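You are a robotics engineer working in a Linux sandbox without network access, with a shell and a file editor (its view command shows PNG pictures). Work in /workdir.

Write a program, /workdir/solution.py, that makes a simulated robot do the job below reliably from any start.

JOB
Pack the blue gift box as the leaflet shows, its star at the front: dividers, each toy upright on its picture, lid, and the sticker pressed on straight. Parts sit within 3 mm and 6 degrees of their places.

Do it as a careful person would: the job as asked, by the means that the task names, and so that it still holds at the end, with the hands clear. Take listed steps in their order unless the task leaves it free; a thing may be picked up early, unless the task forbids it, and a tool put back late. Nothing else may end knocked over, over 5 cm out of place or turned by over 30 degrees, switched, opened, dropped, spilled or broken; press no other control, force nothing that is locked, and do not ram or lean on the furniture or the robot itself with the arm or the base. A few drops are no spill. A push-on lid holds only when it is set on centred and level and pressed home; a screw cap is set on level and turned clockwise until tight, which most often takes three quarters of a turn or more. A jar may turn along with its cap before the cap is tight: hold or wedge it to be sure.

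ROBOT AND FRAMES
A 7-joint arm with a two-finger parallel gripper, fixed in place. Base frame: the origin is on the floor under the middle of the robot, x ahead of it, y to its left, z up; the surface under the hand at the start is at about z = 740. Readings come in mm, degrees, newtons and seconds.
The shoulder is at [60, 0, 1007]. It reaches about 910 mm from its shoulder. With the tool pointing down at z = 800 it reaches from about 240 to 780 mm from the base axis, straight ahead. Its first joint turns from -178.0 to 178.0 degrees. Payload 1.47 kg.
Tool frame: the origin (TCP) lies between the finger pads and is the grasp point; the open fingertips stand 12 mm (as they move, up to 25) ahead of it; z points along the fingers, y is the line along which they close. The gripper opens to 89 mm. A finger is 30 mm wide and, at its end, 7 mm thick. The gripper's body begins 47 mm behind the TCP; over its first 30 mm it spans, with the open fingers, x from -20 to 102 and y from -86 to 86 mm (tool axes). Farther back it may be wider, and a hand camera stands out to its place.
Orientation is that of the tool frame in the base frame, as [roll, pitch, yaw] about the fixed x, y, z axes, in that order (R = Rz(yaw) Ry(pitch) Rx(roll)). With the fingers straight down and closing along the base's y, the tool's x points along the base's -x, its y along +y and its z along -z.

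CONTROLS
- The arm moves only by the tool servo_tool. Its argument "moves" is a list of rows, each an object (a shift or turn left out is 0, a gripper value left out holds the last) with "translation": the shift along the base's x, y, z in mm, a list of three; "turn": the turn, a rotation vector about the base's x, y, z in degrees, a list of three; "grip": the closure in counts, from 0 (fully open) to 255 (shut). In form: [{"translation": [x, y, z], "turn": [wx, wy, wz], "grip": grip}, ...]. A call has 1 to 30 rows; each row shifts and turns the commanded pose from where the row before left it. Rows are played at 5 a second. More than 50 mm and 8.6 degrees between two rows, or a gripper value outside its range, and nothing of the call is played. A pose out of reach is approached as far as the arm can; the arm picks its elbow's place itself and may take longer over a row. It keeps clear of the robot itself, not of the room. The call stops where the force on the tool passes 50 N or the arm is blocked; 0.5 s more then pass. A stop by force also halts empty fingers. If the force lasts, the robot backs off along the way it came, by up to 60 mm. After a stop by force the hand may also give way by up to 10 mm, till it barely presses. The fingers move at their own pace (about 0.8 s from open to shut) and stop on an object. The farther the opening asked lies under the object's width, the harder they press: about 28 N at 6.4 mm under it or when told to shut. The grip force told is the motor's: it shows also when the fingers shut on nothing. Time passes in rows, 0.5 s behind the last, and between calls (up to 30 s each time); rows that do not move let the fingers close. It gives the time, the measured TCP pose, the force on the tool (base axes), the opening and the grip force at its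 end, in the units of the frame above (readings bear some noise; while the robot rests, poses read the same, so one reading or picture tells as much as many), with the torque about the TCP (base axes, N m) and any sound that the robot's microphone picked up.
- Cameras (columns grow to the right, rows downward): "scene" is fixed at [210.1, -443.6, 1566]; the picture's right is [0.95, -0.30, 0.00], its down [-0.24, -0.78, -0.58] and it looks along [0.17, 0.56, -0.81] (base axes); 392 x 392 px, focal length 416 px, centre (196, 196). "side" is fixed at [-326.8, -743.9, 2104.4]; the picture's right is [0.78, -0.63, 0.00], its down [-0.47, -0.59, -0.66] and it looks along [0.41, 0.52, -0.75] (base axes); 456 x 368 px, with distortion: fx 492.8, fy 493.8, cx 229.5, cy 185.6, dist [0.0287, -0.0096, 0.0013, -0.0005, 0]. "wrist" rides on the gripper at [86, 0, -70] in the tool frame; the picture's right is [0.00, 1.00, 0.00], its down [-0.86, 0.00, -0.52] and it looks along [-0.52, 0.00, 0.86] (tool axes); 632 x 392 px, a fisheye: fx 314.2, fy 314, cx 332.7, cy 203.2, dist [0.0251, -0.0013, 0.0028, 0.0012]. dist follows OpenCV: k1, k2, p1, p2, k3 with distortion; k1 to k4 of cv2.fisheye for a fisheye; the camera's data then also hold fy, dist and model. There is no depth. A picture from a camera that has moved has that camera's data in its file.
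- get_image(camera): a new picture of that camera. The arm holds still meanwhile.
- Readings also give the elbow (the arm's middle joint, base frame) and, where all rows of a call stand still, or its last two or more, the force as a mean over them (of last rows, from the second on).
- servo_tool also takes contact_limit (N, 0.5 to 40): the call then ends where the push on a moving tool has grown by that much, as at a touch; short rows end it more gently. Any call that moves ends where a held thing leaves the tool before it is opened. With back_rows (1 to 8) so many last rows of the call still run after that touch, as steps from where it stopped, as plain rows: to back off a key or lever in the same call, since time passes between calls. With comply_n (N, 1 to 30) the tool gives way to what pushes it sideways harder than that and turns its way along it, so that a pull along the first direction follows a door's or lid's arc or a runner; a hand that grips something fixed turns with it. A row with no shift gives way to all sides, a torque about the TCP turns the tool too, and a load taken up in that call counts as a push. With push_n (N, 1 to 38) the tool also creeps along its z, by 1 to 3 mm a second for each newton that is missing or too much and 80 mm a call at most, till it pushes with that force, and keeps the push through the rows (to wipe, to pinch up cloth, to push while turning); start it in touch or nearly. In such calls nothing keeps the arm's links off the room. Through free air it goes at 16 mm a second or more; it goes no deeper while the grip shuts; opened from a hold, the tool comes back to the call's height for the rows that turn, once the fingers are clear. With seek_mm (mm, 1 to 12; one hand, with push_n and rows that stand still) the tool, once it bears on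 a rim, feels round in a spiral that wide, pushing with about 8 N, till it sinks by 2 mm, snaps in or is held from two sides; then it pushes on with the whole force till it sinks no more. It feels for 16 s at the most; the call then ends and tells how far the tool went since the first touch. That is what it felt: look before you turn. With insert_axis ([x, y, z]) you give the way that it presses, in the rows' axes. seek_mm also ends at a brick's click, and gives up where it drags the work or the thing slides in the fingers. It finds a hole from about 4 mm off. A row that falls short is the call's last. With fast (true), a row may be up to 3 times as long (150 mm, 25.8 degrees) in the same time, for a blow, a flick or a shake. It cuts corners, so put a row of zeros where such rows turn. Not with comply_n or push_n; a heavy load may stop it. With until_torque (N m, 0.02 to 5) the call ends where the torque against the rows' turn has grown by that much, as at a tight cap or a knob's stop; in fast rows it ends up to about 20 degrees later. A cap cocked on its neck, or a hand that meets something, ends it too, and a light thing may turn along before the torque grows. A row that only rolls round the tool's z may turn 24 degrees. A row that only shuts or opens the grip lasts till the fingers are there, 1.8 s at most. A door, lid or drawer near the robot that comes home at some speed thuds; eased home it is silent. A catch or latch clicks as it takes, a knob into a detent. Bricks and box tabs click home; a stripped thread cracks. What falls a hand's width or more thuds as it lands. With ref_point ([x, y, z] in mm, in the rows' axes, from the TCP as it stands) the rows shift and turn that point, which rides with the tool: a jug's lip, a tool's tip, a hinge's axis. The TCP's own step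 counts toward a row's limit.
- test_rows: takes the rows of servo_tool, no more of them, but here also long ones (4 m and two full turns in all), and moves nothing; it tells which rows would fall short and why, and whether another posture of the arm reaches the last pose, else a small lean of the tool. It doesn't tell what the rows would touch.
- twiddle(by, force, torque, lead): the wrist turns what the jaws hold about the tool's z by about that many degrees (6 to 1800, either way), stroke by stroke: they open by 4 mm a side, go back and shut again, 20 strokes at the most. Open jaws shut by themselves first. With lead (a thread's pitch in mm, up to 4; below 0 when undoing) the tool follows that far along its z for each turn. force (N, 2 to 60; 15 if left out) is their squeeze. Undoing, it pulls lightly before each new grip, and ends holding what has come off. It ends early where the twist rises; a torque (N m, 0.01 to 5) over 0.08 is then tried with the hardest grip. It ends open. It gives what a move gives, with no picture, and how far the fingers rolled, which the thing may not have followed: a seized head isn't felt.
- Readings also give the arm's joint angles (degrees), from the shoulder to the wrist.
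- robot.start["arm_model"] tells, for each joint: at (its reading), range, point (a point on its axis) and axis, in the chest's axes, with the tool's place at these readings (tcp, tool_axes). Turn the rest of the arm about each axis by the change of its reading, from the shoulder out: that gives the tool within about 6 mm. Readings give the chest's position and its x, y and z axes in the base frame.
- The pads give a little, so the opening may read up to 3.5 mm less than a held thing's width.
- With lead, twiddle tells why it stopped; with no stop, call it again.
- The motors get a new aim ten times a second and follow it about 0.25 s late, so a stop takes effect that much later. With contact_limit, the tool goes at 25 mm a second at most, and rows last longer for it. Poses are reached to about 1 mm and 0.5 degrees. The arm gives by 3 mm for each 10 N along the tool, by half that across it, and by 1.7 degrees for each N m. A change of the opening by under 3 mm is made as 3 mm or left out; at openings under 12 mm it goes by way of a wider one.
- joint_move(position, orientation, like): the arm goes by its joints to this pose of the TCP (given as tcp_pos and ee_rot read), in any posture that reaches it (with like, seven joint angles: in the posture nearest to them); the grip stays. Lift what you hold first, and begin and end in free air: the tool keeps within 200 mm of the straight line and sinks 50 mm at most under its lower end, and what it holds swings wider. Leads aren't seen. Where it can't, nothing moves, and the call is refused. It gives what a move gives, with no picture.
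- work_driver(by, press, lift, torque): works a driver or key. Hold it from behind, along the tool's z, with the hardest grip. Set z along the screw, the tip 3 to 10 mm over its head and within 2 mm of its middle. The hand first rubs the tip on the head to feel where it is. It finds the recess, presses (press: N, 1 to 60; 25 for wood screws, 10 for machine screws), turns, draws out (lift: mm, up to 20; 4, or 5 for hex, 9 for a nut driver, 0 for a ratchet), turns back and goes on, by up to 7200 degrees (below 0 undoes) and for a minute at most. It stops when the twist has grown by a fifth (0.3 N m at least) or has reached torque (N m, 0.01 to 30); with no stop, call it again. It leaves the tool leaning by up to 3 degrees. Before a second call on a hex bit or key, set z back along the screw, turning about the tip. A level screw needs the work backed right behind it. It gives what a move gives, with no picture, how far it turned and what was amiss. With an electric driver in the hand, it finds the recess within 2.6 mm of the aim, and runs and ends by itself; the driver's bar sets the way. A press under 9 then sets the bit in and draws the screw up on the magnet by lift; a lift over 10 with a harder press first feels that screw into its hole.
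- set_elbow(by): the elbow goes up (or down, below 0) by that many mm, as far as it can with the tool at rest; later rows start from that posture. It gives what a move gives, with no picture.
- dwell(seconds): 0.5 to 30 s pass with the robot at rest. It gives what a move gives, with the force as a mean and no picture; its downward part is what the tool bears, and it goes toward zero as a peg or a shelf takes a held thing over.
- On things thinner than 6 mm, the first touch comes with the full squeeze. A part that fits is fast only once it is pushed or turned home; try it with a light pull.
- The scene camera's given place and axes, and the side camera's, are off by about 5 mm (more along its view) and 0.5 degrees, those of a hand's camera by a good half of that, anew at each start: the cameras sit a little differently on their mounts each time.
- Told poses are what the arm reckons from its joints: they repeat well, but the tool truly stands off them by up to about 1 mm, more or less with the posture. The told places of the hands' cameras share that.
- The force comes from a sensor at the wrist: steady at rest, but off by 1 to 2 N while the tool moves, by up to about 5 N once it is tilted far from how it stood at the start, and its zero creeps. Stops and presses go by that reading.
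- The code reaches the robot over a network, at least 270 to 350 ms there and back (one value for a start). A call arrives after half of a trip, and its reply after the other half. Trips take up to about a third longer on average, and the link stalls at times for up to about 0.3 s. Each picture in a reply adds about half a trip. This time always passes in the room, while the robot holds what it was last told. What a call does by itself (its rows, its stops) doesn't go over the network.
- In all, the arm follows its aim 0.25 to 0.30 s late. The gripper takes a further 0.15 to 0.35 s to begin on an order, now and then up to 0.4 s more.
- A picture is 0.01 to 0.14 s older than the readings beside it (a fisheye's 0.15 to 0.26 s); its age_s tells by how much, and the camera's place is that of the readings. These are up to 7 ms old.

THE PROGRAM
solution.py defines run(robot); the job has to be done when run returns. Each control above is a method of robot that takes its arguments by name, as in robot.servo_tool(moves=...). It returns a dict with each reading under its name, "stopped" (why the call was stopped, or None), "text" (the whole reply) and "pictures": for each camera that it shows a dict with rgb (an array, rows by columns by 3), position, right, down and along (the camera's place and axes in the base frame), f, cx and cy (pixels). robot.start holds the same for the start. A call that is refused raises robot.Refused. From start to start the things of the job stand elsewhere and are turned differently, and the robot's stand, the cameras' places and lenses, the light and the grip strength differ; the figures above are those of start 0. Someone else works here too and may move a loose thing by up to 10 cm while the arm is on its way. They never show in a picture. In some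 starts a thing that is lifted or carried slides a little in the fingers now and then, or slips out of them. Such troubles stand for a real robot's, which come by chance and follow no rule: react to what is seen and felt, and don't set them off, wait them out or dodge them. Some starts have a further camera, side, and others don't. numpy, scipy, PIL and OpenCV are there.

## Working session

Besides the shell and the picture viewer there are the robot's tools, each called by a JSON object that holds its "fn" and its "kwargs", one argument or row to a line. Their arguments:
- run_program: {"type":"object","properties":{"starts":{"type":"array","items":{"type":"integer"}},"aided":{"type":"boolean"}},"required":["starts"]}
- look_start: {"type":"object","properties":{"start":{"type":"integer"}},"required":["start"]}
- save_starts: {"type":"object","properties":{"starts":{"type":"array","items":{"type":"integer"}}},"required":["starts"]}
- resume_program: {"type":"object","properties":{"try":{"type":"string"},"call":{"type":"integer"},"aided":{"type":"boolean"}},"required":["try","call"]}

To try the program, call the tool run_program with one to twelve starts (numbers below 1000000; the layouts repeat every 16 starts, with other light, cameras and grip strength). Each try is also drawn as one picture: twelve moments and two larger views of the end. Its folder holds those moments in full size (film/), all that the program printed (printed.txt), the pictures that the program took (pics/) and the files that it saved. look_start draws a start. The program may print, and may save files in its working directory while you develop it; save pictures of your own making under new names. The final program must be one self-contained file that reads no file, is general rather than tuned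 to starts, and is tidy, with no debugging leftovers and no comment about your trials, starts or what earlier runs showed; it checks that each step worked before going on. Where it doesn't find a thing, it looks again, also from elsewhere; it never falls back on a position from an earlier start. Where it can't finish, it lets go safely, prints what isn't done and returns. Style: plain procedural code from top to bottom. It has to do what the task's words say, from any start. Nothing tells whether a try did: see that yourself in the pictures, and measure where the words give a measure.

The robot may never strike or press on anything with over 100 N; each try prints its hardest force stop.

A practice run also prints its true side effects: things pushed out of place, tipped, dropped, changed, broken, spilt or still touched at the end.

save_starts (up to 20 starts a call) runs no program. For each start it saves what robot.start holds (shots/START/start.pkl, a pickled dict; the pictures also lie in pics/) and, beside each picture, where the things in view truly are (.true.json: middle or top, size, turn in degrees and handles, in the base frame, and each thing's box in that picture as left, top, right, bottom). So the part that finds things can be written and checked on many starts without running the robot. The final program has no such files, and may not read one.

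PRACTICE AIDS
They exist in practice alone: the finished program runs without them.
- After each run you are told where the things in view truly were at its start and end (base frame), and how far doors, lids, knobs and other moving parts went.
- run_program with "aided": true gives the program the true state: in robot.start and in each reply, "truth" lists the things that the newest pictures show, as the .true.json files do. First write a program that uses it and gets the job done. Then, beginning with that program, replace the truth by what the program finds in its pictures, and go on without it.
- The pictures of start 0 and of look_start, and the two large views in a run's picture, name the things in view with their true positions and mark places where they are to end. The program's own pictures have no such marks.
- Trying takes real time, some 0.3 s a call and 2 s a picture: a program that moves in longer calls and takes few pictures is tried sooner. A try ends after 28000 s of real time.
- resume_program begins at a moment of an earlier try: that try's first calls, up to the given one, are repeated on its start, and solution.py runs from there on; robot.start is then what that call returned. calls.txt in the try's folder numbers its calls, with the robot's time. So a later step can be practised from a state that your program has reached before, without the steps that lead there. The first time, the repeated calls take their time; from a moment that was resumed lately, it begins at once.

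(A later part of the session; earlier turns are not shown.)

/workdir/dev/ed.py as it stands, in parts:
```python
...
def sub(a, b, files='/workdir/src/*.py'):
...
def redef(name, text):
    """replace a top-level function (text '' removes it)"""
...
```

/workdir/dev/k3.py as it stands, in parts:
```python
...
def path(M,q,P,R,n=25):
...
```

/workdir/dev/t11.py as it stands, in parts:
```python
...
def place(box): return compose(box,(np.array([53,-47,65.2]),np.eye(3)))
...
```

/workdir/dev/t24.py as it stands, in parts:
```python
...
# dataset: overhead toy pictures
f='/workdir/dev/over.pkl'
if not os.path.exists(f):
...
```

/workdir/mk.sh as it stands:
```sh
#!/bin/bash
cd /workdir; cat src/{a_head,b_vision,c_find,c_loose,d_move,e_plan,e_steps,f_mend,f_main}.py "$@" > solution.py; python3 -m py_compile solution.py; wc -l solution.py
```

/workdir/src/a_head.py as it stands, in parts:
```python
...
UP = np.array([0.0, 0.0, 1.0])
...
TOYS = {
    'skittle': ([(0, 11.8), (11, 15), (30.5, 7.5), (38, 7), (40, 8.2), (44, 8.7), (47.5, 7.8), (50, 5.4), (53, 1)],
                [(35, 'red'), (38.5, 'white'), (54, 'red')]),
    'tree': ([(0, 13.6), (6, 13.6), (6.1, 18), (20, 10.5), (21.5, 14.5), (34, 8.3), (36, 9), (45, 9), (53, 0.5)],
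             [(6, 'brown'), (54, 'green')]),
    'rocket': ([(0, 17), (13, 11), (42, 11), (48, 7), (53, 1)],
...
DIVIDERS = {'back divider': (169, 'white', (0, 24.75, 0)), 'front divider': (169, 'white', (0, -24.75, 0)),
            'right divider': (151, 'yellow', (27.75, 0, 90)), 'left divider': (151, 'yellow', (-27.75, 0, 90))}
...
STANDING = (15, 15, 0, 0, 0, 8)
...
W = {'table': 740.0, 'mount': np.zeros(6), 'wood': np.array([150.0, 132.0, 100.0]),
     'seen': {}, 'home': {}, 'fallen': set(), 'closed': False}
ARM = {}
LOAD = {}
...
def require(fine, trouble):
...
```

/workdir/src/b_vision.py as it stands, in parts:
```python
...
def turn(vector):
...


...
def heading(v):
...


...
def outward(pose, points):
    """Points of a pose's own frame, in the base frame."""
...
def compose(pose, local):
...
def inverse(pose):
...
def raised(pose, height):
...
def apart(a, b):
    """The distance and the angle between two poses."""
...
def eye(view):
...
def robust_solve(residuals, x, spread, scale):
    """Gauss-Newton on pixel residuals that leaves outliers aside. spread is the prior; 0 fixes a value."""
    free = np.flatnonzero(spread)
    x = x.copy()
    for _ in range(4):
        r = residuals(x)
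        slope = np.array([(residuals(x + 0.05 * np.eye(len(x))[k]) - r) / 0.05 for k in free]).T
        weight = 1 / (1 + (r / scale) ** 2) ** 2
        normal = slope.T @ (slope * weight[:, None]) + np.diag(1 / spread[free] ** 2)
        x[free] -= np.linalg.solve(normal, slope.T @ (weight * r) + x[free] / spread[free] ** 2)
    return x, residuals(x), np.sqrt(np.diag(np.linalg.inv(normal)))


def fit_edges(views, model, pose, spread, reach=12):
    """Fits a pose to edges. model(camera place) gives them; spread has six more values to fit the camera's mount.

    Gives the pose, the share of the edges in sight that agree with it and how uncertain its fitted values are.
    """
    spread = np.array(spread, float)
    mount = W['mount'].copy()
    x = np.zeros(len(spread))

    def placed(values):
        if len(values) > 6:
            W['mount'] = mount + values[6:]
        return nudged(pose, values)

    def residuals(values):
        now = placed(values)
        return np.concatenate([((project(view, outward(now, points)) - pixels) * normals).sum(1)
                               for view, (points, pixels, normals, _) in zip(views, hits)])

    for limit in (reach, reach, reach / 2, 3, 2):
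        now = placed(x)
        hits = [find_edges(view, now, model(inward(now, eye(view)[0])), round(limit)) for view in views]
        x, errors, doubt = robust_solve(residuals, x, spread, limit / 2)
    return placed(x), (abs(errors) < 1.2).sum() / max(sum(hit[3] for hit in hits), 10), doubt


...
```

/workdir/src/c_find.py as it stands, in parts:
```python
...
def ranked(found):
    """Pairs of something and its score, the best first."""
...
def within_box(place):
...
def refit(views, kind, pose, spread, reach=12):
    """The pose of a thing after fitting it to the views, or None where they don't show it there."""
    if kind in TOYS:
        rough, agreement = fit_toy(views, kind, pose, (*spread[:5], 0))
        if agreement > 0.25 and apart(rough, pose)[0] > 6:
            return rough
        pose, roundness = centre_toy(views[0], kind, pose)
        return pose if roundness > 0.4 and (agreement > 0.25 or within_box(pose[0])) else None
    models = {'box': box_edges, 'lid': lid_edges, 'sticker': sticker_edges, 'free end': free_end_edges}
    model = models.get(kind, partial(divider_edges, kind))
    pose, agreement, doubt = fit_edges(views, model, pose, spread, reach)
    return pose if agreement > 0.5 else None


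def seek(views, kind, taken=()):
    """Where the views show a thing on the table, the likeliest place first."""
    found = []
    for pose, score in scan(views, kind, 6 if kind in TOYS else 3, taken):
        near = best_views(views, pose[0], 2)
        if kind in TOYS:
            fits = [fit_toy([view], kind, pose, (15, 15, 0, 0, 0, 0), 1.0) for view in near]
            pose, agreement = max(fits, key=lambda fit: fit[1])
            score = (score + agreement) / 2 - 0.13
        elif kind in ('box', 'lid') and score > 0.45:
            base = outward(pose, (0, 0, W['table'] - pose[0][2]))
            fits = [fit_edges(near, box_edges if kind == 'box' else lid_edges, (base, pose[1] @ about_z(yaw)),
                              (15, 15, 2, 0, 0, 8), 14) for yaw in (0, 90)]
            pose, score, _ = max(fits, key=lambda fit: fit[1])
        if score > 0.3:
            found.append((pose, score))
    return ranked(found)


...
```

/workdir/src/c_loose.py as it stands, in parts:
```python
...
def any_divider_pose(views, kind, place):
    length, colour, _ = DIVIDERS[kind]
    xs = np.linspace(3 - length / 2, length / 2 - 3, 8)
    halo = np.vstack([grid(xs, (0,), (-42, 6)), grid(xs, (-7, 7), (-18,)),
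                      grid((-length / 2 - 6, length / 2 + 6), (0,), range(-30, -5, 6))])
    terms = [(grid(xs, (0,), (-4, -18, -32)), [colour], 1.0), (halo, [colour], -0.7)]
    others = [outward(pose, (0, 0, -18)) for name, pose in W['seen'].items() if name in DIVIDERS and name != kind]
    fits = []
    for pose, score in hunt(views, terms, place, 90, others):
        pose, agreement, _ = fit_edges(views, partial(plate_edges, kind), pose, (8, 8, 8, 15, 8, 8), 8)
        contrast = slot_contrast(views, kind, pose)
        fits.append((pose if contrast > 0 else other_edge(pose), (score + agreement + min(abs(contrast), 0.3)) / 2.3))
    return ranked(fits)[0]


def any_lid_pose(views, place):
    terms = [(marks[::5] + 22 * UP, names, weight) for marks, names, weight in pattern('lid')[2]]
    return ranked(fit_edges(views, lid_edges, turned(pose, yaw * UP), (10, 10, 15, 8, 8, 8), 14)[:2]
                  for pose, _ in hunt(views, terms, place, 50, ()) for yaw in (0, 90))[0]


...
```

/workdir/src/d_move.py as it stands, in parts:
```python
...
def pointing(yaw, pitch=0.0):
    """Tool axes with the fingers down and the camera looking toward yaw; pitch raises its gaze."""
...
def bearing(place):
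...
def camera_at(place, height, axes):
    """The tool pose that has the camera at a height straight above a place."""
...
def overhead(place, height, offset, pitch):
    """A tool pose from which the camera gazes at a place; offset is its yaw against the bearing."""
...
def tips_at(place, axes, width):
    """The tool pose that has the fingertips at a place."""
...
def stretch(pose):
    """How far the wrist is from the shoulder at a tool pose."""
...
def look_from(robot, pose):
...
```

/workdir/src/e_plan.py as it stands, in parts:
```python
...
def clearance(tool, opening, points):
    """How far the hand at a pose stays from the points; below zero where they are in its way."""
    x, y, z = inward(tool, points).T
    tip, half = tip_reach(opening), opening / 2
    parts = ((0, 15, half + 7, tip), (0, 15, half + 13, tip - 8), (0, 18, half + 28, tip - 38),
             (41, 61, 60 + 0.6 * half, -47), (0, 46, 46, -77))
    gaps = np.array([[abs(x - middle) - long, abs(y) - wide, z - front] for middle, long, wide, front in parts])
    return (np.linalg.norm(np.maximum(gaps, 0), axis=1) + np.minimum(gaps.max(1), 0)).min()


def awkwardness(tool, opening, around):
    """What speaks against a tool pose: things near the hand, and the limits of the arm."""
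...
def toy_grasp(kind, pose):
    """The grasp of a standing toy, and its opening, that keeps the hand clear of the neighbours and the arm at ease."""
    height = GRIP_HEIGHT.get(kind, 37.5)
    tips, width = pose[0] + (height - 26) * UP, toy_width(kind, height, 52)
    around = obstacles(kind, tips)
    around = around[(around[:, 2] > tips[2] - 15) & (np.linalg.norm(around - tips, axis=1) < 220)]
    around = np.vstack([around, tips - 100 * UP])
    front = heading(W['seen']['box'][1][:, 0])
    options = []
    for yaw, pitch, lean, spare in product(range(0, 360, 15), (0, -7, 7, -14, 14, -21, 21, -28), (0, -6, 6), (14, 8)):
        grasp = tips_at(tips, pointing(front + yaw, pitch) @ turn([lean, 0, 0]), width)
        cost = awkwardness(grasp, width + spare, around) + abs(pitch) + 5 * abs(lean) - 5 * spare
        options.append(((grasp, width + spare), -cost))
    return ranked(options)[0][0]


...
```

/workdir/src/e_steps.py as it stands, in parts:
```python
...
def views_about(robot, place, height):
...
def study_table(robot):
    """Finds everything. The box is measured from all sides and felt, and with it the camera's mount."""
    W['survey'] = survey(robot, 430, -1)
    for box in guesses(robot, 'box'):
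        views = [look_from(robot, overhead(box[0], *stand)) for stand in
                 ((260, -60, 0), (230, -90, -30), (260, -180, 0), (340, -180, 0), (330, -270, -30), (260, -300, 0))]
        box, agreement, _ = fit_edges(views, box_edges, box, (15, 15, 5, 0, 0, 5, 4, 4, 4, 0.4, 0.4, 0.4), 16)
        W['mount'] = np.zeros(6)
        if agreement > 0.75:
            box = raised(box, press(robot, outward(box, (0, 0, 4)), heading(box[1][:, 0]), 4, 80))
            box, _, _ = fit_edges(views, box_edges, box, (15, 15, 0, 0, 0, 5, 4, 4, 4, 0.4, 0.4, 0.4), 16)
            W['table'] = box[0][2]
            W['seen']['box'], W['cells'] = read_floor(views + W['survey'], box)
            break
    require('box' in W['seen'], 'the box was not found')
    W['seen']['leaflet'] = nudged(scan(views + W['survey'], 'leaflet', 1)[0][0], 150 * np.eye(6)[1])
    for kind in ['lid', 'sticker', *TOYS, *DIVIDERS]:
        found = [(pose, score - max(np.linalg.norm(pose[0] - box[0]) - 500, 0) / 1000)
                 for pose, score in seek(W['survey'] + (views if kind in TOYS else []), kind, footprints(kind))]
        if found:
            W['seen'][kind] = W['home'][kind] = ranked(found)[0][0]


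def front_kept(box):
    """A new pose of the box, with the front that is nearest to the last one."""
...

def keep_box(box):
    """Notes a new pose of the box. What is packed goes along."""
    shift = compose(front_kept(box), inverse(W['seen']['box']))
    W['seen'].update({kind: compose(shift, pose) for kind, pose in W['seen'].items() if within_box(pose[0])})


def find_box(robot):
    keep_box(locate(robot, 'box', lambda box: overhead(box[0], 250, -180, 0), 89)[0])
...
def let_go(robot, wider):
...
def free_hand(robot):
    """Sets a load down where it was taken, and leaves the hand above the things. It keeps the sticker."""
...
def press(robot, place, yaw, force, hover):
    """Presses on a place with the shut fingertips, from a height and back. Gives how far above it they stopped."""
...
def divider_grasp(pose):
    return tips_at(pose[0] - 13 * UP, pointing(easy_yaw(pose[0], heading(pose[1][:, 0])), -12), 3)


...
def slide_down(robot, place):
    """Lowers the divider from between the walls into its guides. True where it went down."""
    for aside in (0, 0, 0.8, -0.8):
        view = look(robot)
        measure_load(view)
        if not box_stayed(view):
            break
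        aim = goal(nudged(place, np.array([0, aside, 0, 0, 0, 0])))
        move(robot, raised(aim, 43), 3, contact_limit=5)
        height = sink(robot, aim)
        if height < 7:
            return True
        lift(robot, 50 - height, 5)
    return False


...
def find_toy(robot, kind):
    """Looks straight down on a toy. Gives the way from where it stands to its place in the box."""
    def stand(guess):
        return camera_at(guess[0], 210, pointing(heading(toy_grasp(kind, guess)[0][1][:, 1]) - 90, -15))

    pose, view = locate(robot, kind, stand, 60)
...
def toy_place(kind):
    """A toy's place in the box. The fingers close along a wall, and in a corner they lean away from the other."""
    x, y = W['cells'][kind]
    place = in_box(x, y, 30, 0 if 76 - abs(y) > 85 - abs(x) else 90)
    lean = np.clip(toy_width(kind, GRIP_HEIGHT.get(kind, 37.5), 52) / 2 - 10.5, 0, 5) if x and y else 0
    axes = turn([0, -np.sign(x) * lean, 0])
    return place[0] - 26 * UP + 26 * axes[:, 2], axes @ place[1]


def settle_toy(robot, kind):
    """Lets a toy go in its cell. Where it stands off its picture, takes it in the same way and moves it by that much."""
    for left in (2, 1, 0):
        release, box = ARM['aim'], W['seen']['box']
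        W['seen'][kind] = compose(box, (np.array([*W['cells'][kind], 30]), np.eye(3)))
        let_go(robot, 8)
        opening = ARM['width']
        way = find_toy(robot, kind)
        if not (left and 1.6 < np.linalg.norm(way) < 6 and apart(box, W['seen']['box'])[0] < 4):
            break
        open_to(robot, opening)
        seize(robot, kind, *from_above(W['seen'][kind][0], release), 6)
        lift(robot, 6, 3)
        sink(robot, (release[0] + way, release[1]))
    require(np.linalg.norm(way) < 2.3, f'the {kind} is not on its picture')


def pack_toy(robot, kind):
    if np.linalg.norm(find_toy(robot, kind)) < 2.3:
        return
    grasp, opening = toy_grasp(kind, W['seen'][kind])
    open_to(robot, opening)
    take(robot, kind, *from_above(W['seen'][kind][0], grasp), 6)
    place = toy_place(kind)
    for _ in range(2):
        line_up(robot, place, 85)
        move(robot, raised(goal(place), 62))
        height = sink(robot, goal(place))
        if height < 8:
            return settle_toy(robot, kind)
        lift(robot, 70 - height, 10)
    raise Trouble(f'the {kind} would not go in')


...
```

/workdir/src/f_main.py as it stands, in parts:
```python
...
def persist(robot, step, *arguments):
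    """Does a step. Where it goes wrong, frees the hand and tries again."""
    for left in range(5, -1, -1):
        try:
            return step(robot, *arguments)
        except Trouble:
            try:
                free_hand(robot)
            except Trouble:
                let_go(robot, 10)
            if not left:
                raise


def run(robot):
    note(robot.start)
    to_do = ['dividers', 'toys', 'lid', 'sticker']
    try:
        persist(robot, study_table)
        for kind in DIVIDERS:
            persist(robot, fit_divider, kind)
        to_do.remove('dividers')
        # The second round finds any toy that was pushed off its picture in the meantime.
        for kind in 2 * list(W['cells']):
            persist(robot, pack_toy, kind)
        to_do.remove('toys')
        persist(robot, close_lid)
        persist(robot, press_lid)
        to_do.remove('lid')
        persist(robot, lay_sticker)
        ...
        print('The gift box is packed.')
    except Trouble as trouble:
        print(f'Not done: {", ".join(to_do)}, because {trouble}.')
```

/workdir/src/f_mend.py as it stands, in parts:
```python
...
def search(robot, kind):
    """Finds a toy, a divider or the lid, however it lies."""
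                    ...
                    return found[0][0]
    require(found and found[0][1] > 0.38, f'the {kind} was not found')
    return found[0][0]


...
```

```bash
cd /workdir; rm -rf src_bak4; cp -r src src_bak4; cd dev; cat > /tmp/e1.py <<'EOF'
import sys; sys.path.insert(0,'/workdir/dev')
from ed import *
# A
redef('keep_box', '''
def keep_box(box):
    """Notes a new pose of the box. What is packed goes along."""
    shift = compose(front_kept(box), inverse(W['seen']['box']))
    packed = {kind: compose(shift, pose) for kind, pose in W['seen'].items() if within_box(pose[0])}
    W['seen'].update(packed, box=front_kept(box))
''')
# B
sub('''            box = raised(box, press(robot, outward(box, (0, 0, 4)), heading(box[1][:, 0]), 4, 80))
            box, _, _ = fit_edges(views, box_edges, box, (15, 15, 0, 0, 0, 5, 4, 4, 4, 0.4, 0.4, 0.4), 16)
            W['table'] = box[0][2]
''', '''            floor = press(robot, outward(box, (0, 0, 4)), heading(box[1][:, 0]), 4, 80)
            again = refit(views_about(robot, box[0], 260)[:1], 'box', box, STANDING, 16)
            require(abs(floor) < 8 and again and apart(again, box)[0] < 10, 'the floor of the box was not felt')
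            box, _, _ = fit_edges(views, box_edges, raised(box, floor), (15, 15, 0, 0, 0, 5, 4, 4, 4, 0.4, 0.4, 0.4), 16)
            W['table'] = box[0][2]
''')
sub("again = refit(views_about(robot, box[0], 260)[:1], 'box', box, STANDING, 16)", "again = refit([look_from(robot, overhead(box[0], 260, -180, 0))], 'box', box, STANDING, 16)")
# C
sub("for aside in (0, 0, 0.8, -0.8):", "for aside, slid in ((0, 7), (0, 11), (0.8, 12), (-0.8, 16)):")
sub("        if height < 7:\n", "        if height < slid:\n")
sub("tips_at(pose[0] - 13 * UP,", "tips_at(pose[0] - 16.5 * UP,")
# D
sub('''    model = models.get(kind, partial(divider_edges, kind))
    pose, agreement, doubt = fit_edges(views, model, pose, spread, reach)
    return pose if agreement > 0.5 else None''', '''    model = models.get(kind, partial(divider_edges, kind))
    shifts = sorted(range(-48, 49, 12), key=abs) if kind in DIVIDERS and spread == STANDING else [0]
    pose, agreement = ranked(fit_edges(views, model, (outward(pose, (shift, 0, 0)), pose[1]), spread, reach)
                             for shift in shifts)[0]
    return pose if agreement > 0.5 else None''')
# fit_edges without the unused doubt
sub("    return x, residuals(x), np.sqrt(np.diag(np.linalg.inv(normal)))", "    return x, residuals(x)")
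sub("Gives the pose, the share of the edges in sight that agree with it and how uncertain its fitted values are.", "Gives the pose and the share of the edges in sight that agree with it.")
sub("x, errors, doubt = robust_solve", "x, errors = robust_solve")
sub("max(sum(hit[3] for hit in hits), 10), doubt", "max(sum(hit[3] for hit in hits), 10)")
sub("pose, score, _ = max(fits, key=lambda fit: fit[1])", "pose, score = ranked(fits)[0]")
sub("pose, agreement = max(fits, key=lambda fit: fit[1])", "pose, agreement = ranked(fits)[0]")
sub("pose, agreement, _ = fit_edges(views, partial(plate_edges", "pose, agreement = fit_edges(views, partial(plate_edges")
sub("(10, 10, 15, 8, 8, 8), 14)[:2]", "(10, 10, 15, 8, 8, 8), 14)")
sub("box, agreement, _ = fit_edges(views, box_edges", "box, agreement = fit_edges(views, box_edges")
sub("box, _, _ = fit_edges(views, box_edges", "box, _ = fit_edges(views, box_edges")
# E
sub('''        return camera_at(guess[0], 210, pointing(heading(toy_grasp(kind, guess)[0][1][:, 1]) - 90, -15))
''', '''        tool = camera_at(guess[0], 210, pointing(heading(toy_grasp(kind, guess)[0][1][:, 1]) - 90, -15))
        return tool if stretch(tool) < 638 else camera_at(guess[0], 210, pointing(bearing(guess[0]) + 150, -15))
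''')
# F
redef('settle_toy', '''
def check_toy(robot, kind):
    """Looks at a toy that was let go in its cell. A small miss shifts the aim for the next time."""
    W['seen'][kind] = compose(W['seen']['box'], (np.array([*W['cells'][kind], 30]), np.eye(3)))
    way = find_toy(robot, kind)
    if np.linalg.norm(way) < 5:
        W['aims'][kind] += 0.6 * way @ W['seen']['box'][1]
    require(np.linalg.norm(way) < 2.3, f'the {kind} is not on its picture')
''')
sub('''        if height < 8:
            return settle_toy(robot, kind)
''', '''        if height < 16:
            let_go(robot, 8)
            return check_toy(robot, kind)
''')
sub("    return place[0] - 26 * UP + 26 * axes[:, 2], axes @ place[1]", "    return place[0] + W['aims'][kind] - 26 * UP + 26 * axes[:, 2], axes @ place[1]")
sub("'seen': {}, 'home': {}, 'fallen': set(), 'closed': False}", "'seen': {}, 'home': {}, 'fallen': set(), 'closed': False, 'aims': {kind: np.zeros(3) for kind in TOYS}}")
# H
sub("found[0][1] > 0.38", "found[0][1] > 0.2")
# I
sub('''    parts = ((0, 15, half + 7, tip), (0, 15, half + 13, tip - 8), (0, 18, half + 28, tip - 38),
''', '''    parts = ((0, 15, half + 7, tip), (0, 15, half + 11.5, tip - 17), (0, 16, half + 17, tip - 38), (0, 18, half + 28, tip - 48),
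''')
EOF
python3 /tmp/e1.py; grep -n "fit_edges" ../src/*.py | cut -c1-170; ls ../runs | tail -3; ls ../runs/036* | head -30
```

```text
../src/b_vision.py:207:def fit_edges(views, model, pose, spread, reach=12):
../src/c_find.py:157:    pose, agreement = ranked(fit_edges(views, model, (outward(pose, (shift, 0, 0)), pose[1]), spread, reach)
../src/c_find.py:173:            fits = [fit_edges(near, box_edges if kind == 'box' else lid_edges, (base, pose[1] @ about_z(yaw)),
../src/c_loose.py:80:        pose, agreement = fit_edges(views, partial(plate_edges, kind), pose, (8, 8, 8, 15, 8, 8), 8)
../src/c_loose.py:88:    return ranked(fit_edges(views, lid_edges, turned(pose, yaw * UP), (10, 10, 15, 8, 8, 8), 14)
../src/e_steps.py:66:        box, agreement = fit_edges(views, box_edges, box, (15, 15, 5, 0, 0, 5, 4, 4, 4, 0.4, 0.4, 0.4), 16)
../src/e_steps.py:72:            box, _ = fit_edges(views, box_edges, raised(box, floor), (15, 15, 0, 0, 0, 5, 4, 4, 4, 0.4, 0.4, 0.4), 16)
036_start224
036_start225
036_start226
../runs/036_start219:
calls.txt
film
film.png
log.txt
p000.pkl
p001.pkl
p002.pkl
p003.pkl
p004.pkl
p005.pkl
p006.pkl
p007.pkl
p008.pkl
p009.pkl
p010.pkl
p011.pkl
p012.pkl
p013.pkl
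p014.pkl
p015.pkl
p016.pkl
p017.pkl
p018.pkl
p019.pkl
p020.pkl
p021.pkl
p022.pkl
p023.pkl
p024.pkl
```

```bash
cd /workdir; cat runs/036_start224/printed.txt | head -40; grep -n "drum" runs/036_start224/log.txt | cut -c1-200 | head -40; df -h /workdir | tail -1; du -sh runs
```

```text
T 241 the skittle is not on its picture
A skittle 3.9/3.8
A drum 1.8/1.6
T 429 the drum slipped out of the fingers
S 517 drum box z32 t8 e6 t0
T 526 the fingers met something at the drum
T 553 the fingers met something at the drum
T 563 the fingers met something at the drum
T 573 the fingers met something at the drum
T 583 the fingers met something at the drum
Not done: toys, lid, sticker, because the fingers met something at the drum.
cpu 101 pics 91
52:    seek drum [([288.0, 254.0], 0.73), ([290.0, 251.0], 0.73), ([292.0, 250.0], 0.6)]
59:    study_table [ 0.8  2.3  3.2  0.1 -0.2 -0.3] [478.5 162.8 739.8] [  0.    0.  -89.1] ['rocket', 'tree', 'skittle', 'toadstool', 'lighthouse', 'bell', 'tower', 'cupcake', 'drum']
546:    refit drum [290.5 251.6 765.8] [0. 0. 0.] d [ 2.  -2.4  0. ] q 0.85 TRUE [290.0, 252.0, 763.0] -27.0 tilt 0
547:    find_toy drum 143.1 
557:#408 p054 line_up<pack_toy HELD wooden drum [ 0.2  0.3 42. ] tilt 5 w 32.0
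558:    measure_load drum [ 0.   0.  39.9] [180.   0. 180.]
572:    refit drum [429.3 217.9 769.8] [  0.    0.  -90.1] d [ 1.2 -0.4  0. ] q 0.86 TRUE [430.0, 218.0, 767.0] -72.0 tilt 0
574:    find_toy drum 1.8 ERR [ 0.7 -1.2] true [ 1.1 -1.1]
585:TROUBLE the drum slipped out of the fingers
602:    any_pose drum [426.  234.  765.8] -> [430.8 224.3 772. ] [-5.7  7.5 -0.4] 0.22
603:    any_pose drum [405.  168.  765.8] -> [430.9 224.8 772.1] [ -7.   -4.6 -96.1] 0.23
604:    any_pose drum [417.  207.  765.8] -> [431.8 224.5 772.4] [-5.6  5.  -0. ] 0.23
605:    any_pose drum [ 651.  -174.   765.8] -> [ 641.5 -134.5  796.7] [ -4.6  60.  134. ] 0.05
606:    any_pose drum [411.  483.  765.8] -> [471.  508.4 815.6] [  4.5  22.8 -91.4] 0.05
607:    any_pose drum [453.  231.  765.8] -> [431.1 223.9 772.1] [-6.4  7.4 -0.3] 0.22
608:    any_pose drum [429.2 218.9 765.8] -> [431.3 224.7 771.7] [-5.5  6.6 -0.2] 0.23
609:    any_pose drum [427.4 220.2 769.8] -> [431.2 224.7 772.1] [-4.6  7.5 -0.2] 0.23
621:    any_pose drum [431.2 224.7 772.1] -> [431.9 224.6 771.9] [-5.5  6.6 -0.2] 0.43
641:    any_pose drum [420.  225.  765.8] -> [435.3 226.4 771.5] [ 0.  -3.6  0. ] 0.17
642:    any_pose drum [ 621.  -135.   765.8] -> [ 630.3 -132.6  801. ] [  7.9  47.6 135.5] 0.04
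643:    any_pose drum [402.  156.  765.8] -> [435.3 226.7 769.2] [ 1.5 -1.6 -0.7] 0.18
644:    any_pose drum [ 594.  -138.   765.8] -> [657.9 -62.8 769.2] [  4.   42.  135.4] 0.02
645:    any_pose drum [405.  486.  765.8] -> [487.8 414.8 840.2] [-11.2  56.1 168. ] 0.04
646:    any_pose drum [417.  198.  765.8] -> [434.9 227.  770.5] [ 1.1 -1.6 -0.1] 0.19
647:    any_pose drum [429.2 218.9 765.8] -> [434.5 226.1 771.3] [-0.9 -1.  -0. ] 0.18
648:    any_pose drum [427.4 220.2 769.8] -> [434.3 225.9 772. ] [-0.9 -1.  -0. ] 0.18
661:    any_pose drum [434.9 227.  770.5] -> [431.5 224.9 771.6] [-4.8  7.5 -0.4] 0.45
682:    any_pose drum [ 606.  -108.   765.8] -> [631.2 -88.8 770.4] [ 18.8  39.5 -91.2] 0.05
683:    any_pose drum [417.  216.  765.8] -> [430.8 225.5 771. ] [-3.5  6.6  0. ] 0.23
684:    any_pose drum [ 579.  -111.   765.8] -> [ 702.  -126.   768.6] [ 38.  -25.5 -13.9] 0.01
685:    any_pose drum [411.  486.  765.8] -> [368.4 560.3 837.5] [  0.1  44.3 -44.8] 0.02
686:    any_pose drum [315.  474.  765.8] -> [397.  584.2 871.8] [ 10.4  41.3 -44.8] 0.00
687:    any_pose drum [597.  -81.  765.8] -> [621.4 -87.3 815.2] [ 10.   69.  -82.3] 0.03
688:    any_pose drum [429.2 218.9 765.8] -> [431.5 224.9 771.5] [-5.5  5.6 -0.2] 0.24
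689:    any_pose drum [427.4 220.2 769.8] -> [430.7 225.9 771.6] [-2.8  7.4 -0.2] 0.24
702:    any_pose drum [430.7 225.9 771.6] -> [431.7 225.  771.6] [-4.6  6.5 -0.2] 0.45
706:    refit drum [434.5 227.2 769.8] [0. 0. 0.] d [2.8 2.2 0. ] q 0.87 TRUE [434.0, 227.0, 767.0] -62.0 tilt 0
708:    find_toy drum 8.4 ERR [-16.4  -2.3] true [-13.2  -0.9]
715:TROUBLE the fingers met something at the drum
722:    refit drum [431.5 227.1 769.8] [0. 0. 0.] d [-3.  -0.1  0. ] q 0.88 TRUE [432.0, 227.0, 767.0] -61.0 tilt 0
/dev/vda        252G  6.3G   75G   8% /
4.7G	runs
```

```bash
cd /workdir/dev; cat > /tmp/e1.py <<'EOF'
import sys; sys.path.insert(0,'/workdir/dev')
from ed import *
sub('''    for yaw, pitch, lean, spare in product(range(0, 360, 15), (0, -7, 7, -14, 14, -21, 21, -28), (0, -6, 6), (14, 8)):
        grasp = tips_at(tips, pointing(front + yaw, pitch) @ turn([lean, 0, 0]), width)
        cost = awkwardness(grasp, width + spare, around) + abs(pitch) + 5 * abs(lean) - 5 * spare
        options.append(((grasp, width + spare), -cost))
''', '''    for yaw, pitch, lean in product(range(0, 360, 15), (0, -7, 7, -14, 14, -21, 21, -28), (0, -6, 6)):
        axes = pointing(front + yaw, pitch) @ turn([lean, 0, 0])
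        for spare, aside in product((14, 8), (0, -6, 6) if within_box(tips) and yaw % 90 == 0 else (0,)):
            grasp = tips_at(tips + aside * pointing(front + yaw)[:, 0], axes, width)
            cost = awkwardness(grasp, width + spare, around) + abs(pitch) + 5 * abs(lean) - 5 * spare + 5 * abs(aside)
            options.append(((grasp, width + spare), -cost))
''')
sub('''        except Trouble:
            try:
                free_hand(robot)
''', '''        except (Trouble, ValueError, robot.Refused):
            try:
                free_hand(robot)
''')
sub('''    except Trouble as trouble:
        print(f'Not done''', '''    except (Trouble, ValueError, robot.Refused) as trouble:
        if LOAD:
            let_go(robot, 30)
        print(f'Not done''')
EOF
python3 /tmp/e1.py; cd ..; ./mk.sh dev/dbg.py; rm -rf runs/00* runs/01* runs/02*; du -sh runs; ls runs
```

```text
1817 solution.py
2.9G	runs
030_start10
030_start11
030_start13
030_start5
030_start6
031_start200
031_start201
031_start202
031_start203
031_start204
031_start205
032_start206
032_start207
032_start208
032_start209
032_start210
032_start211
033_start212
033_start213
033_start214
033_start215
033_start216
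034_start0
035_start217
035_start218
036_start219
036_start220
036_start221
036_start222
036_start223
036_start224
036_start225
036_start226
```

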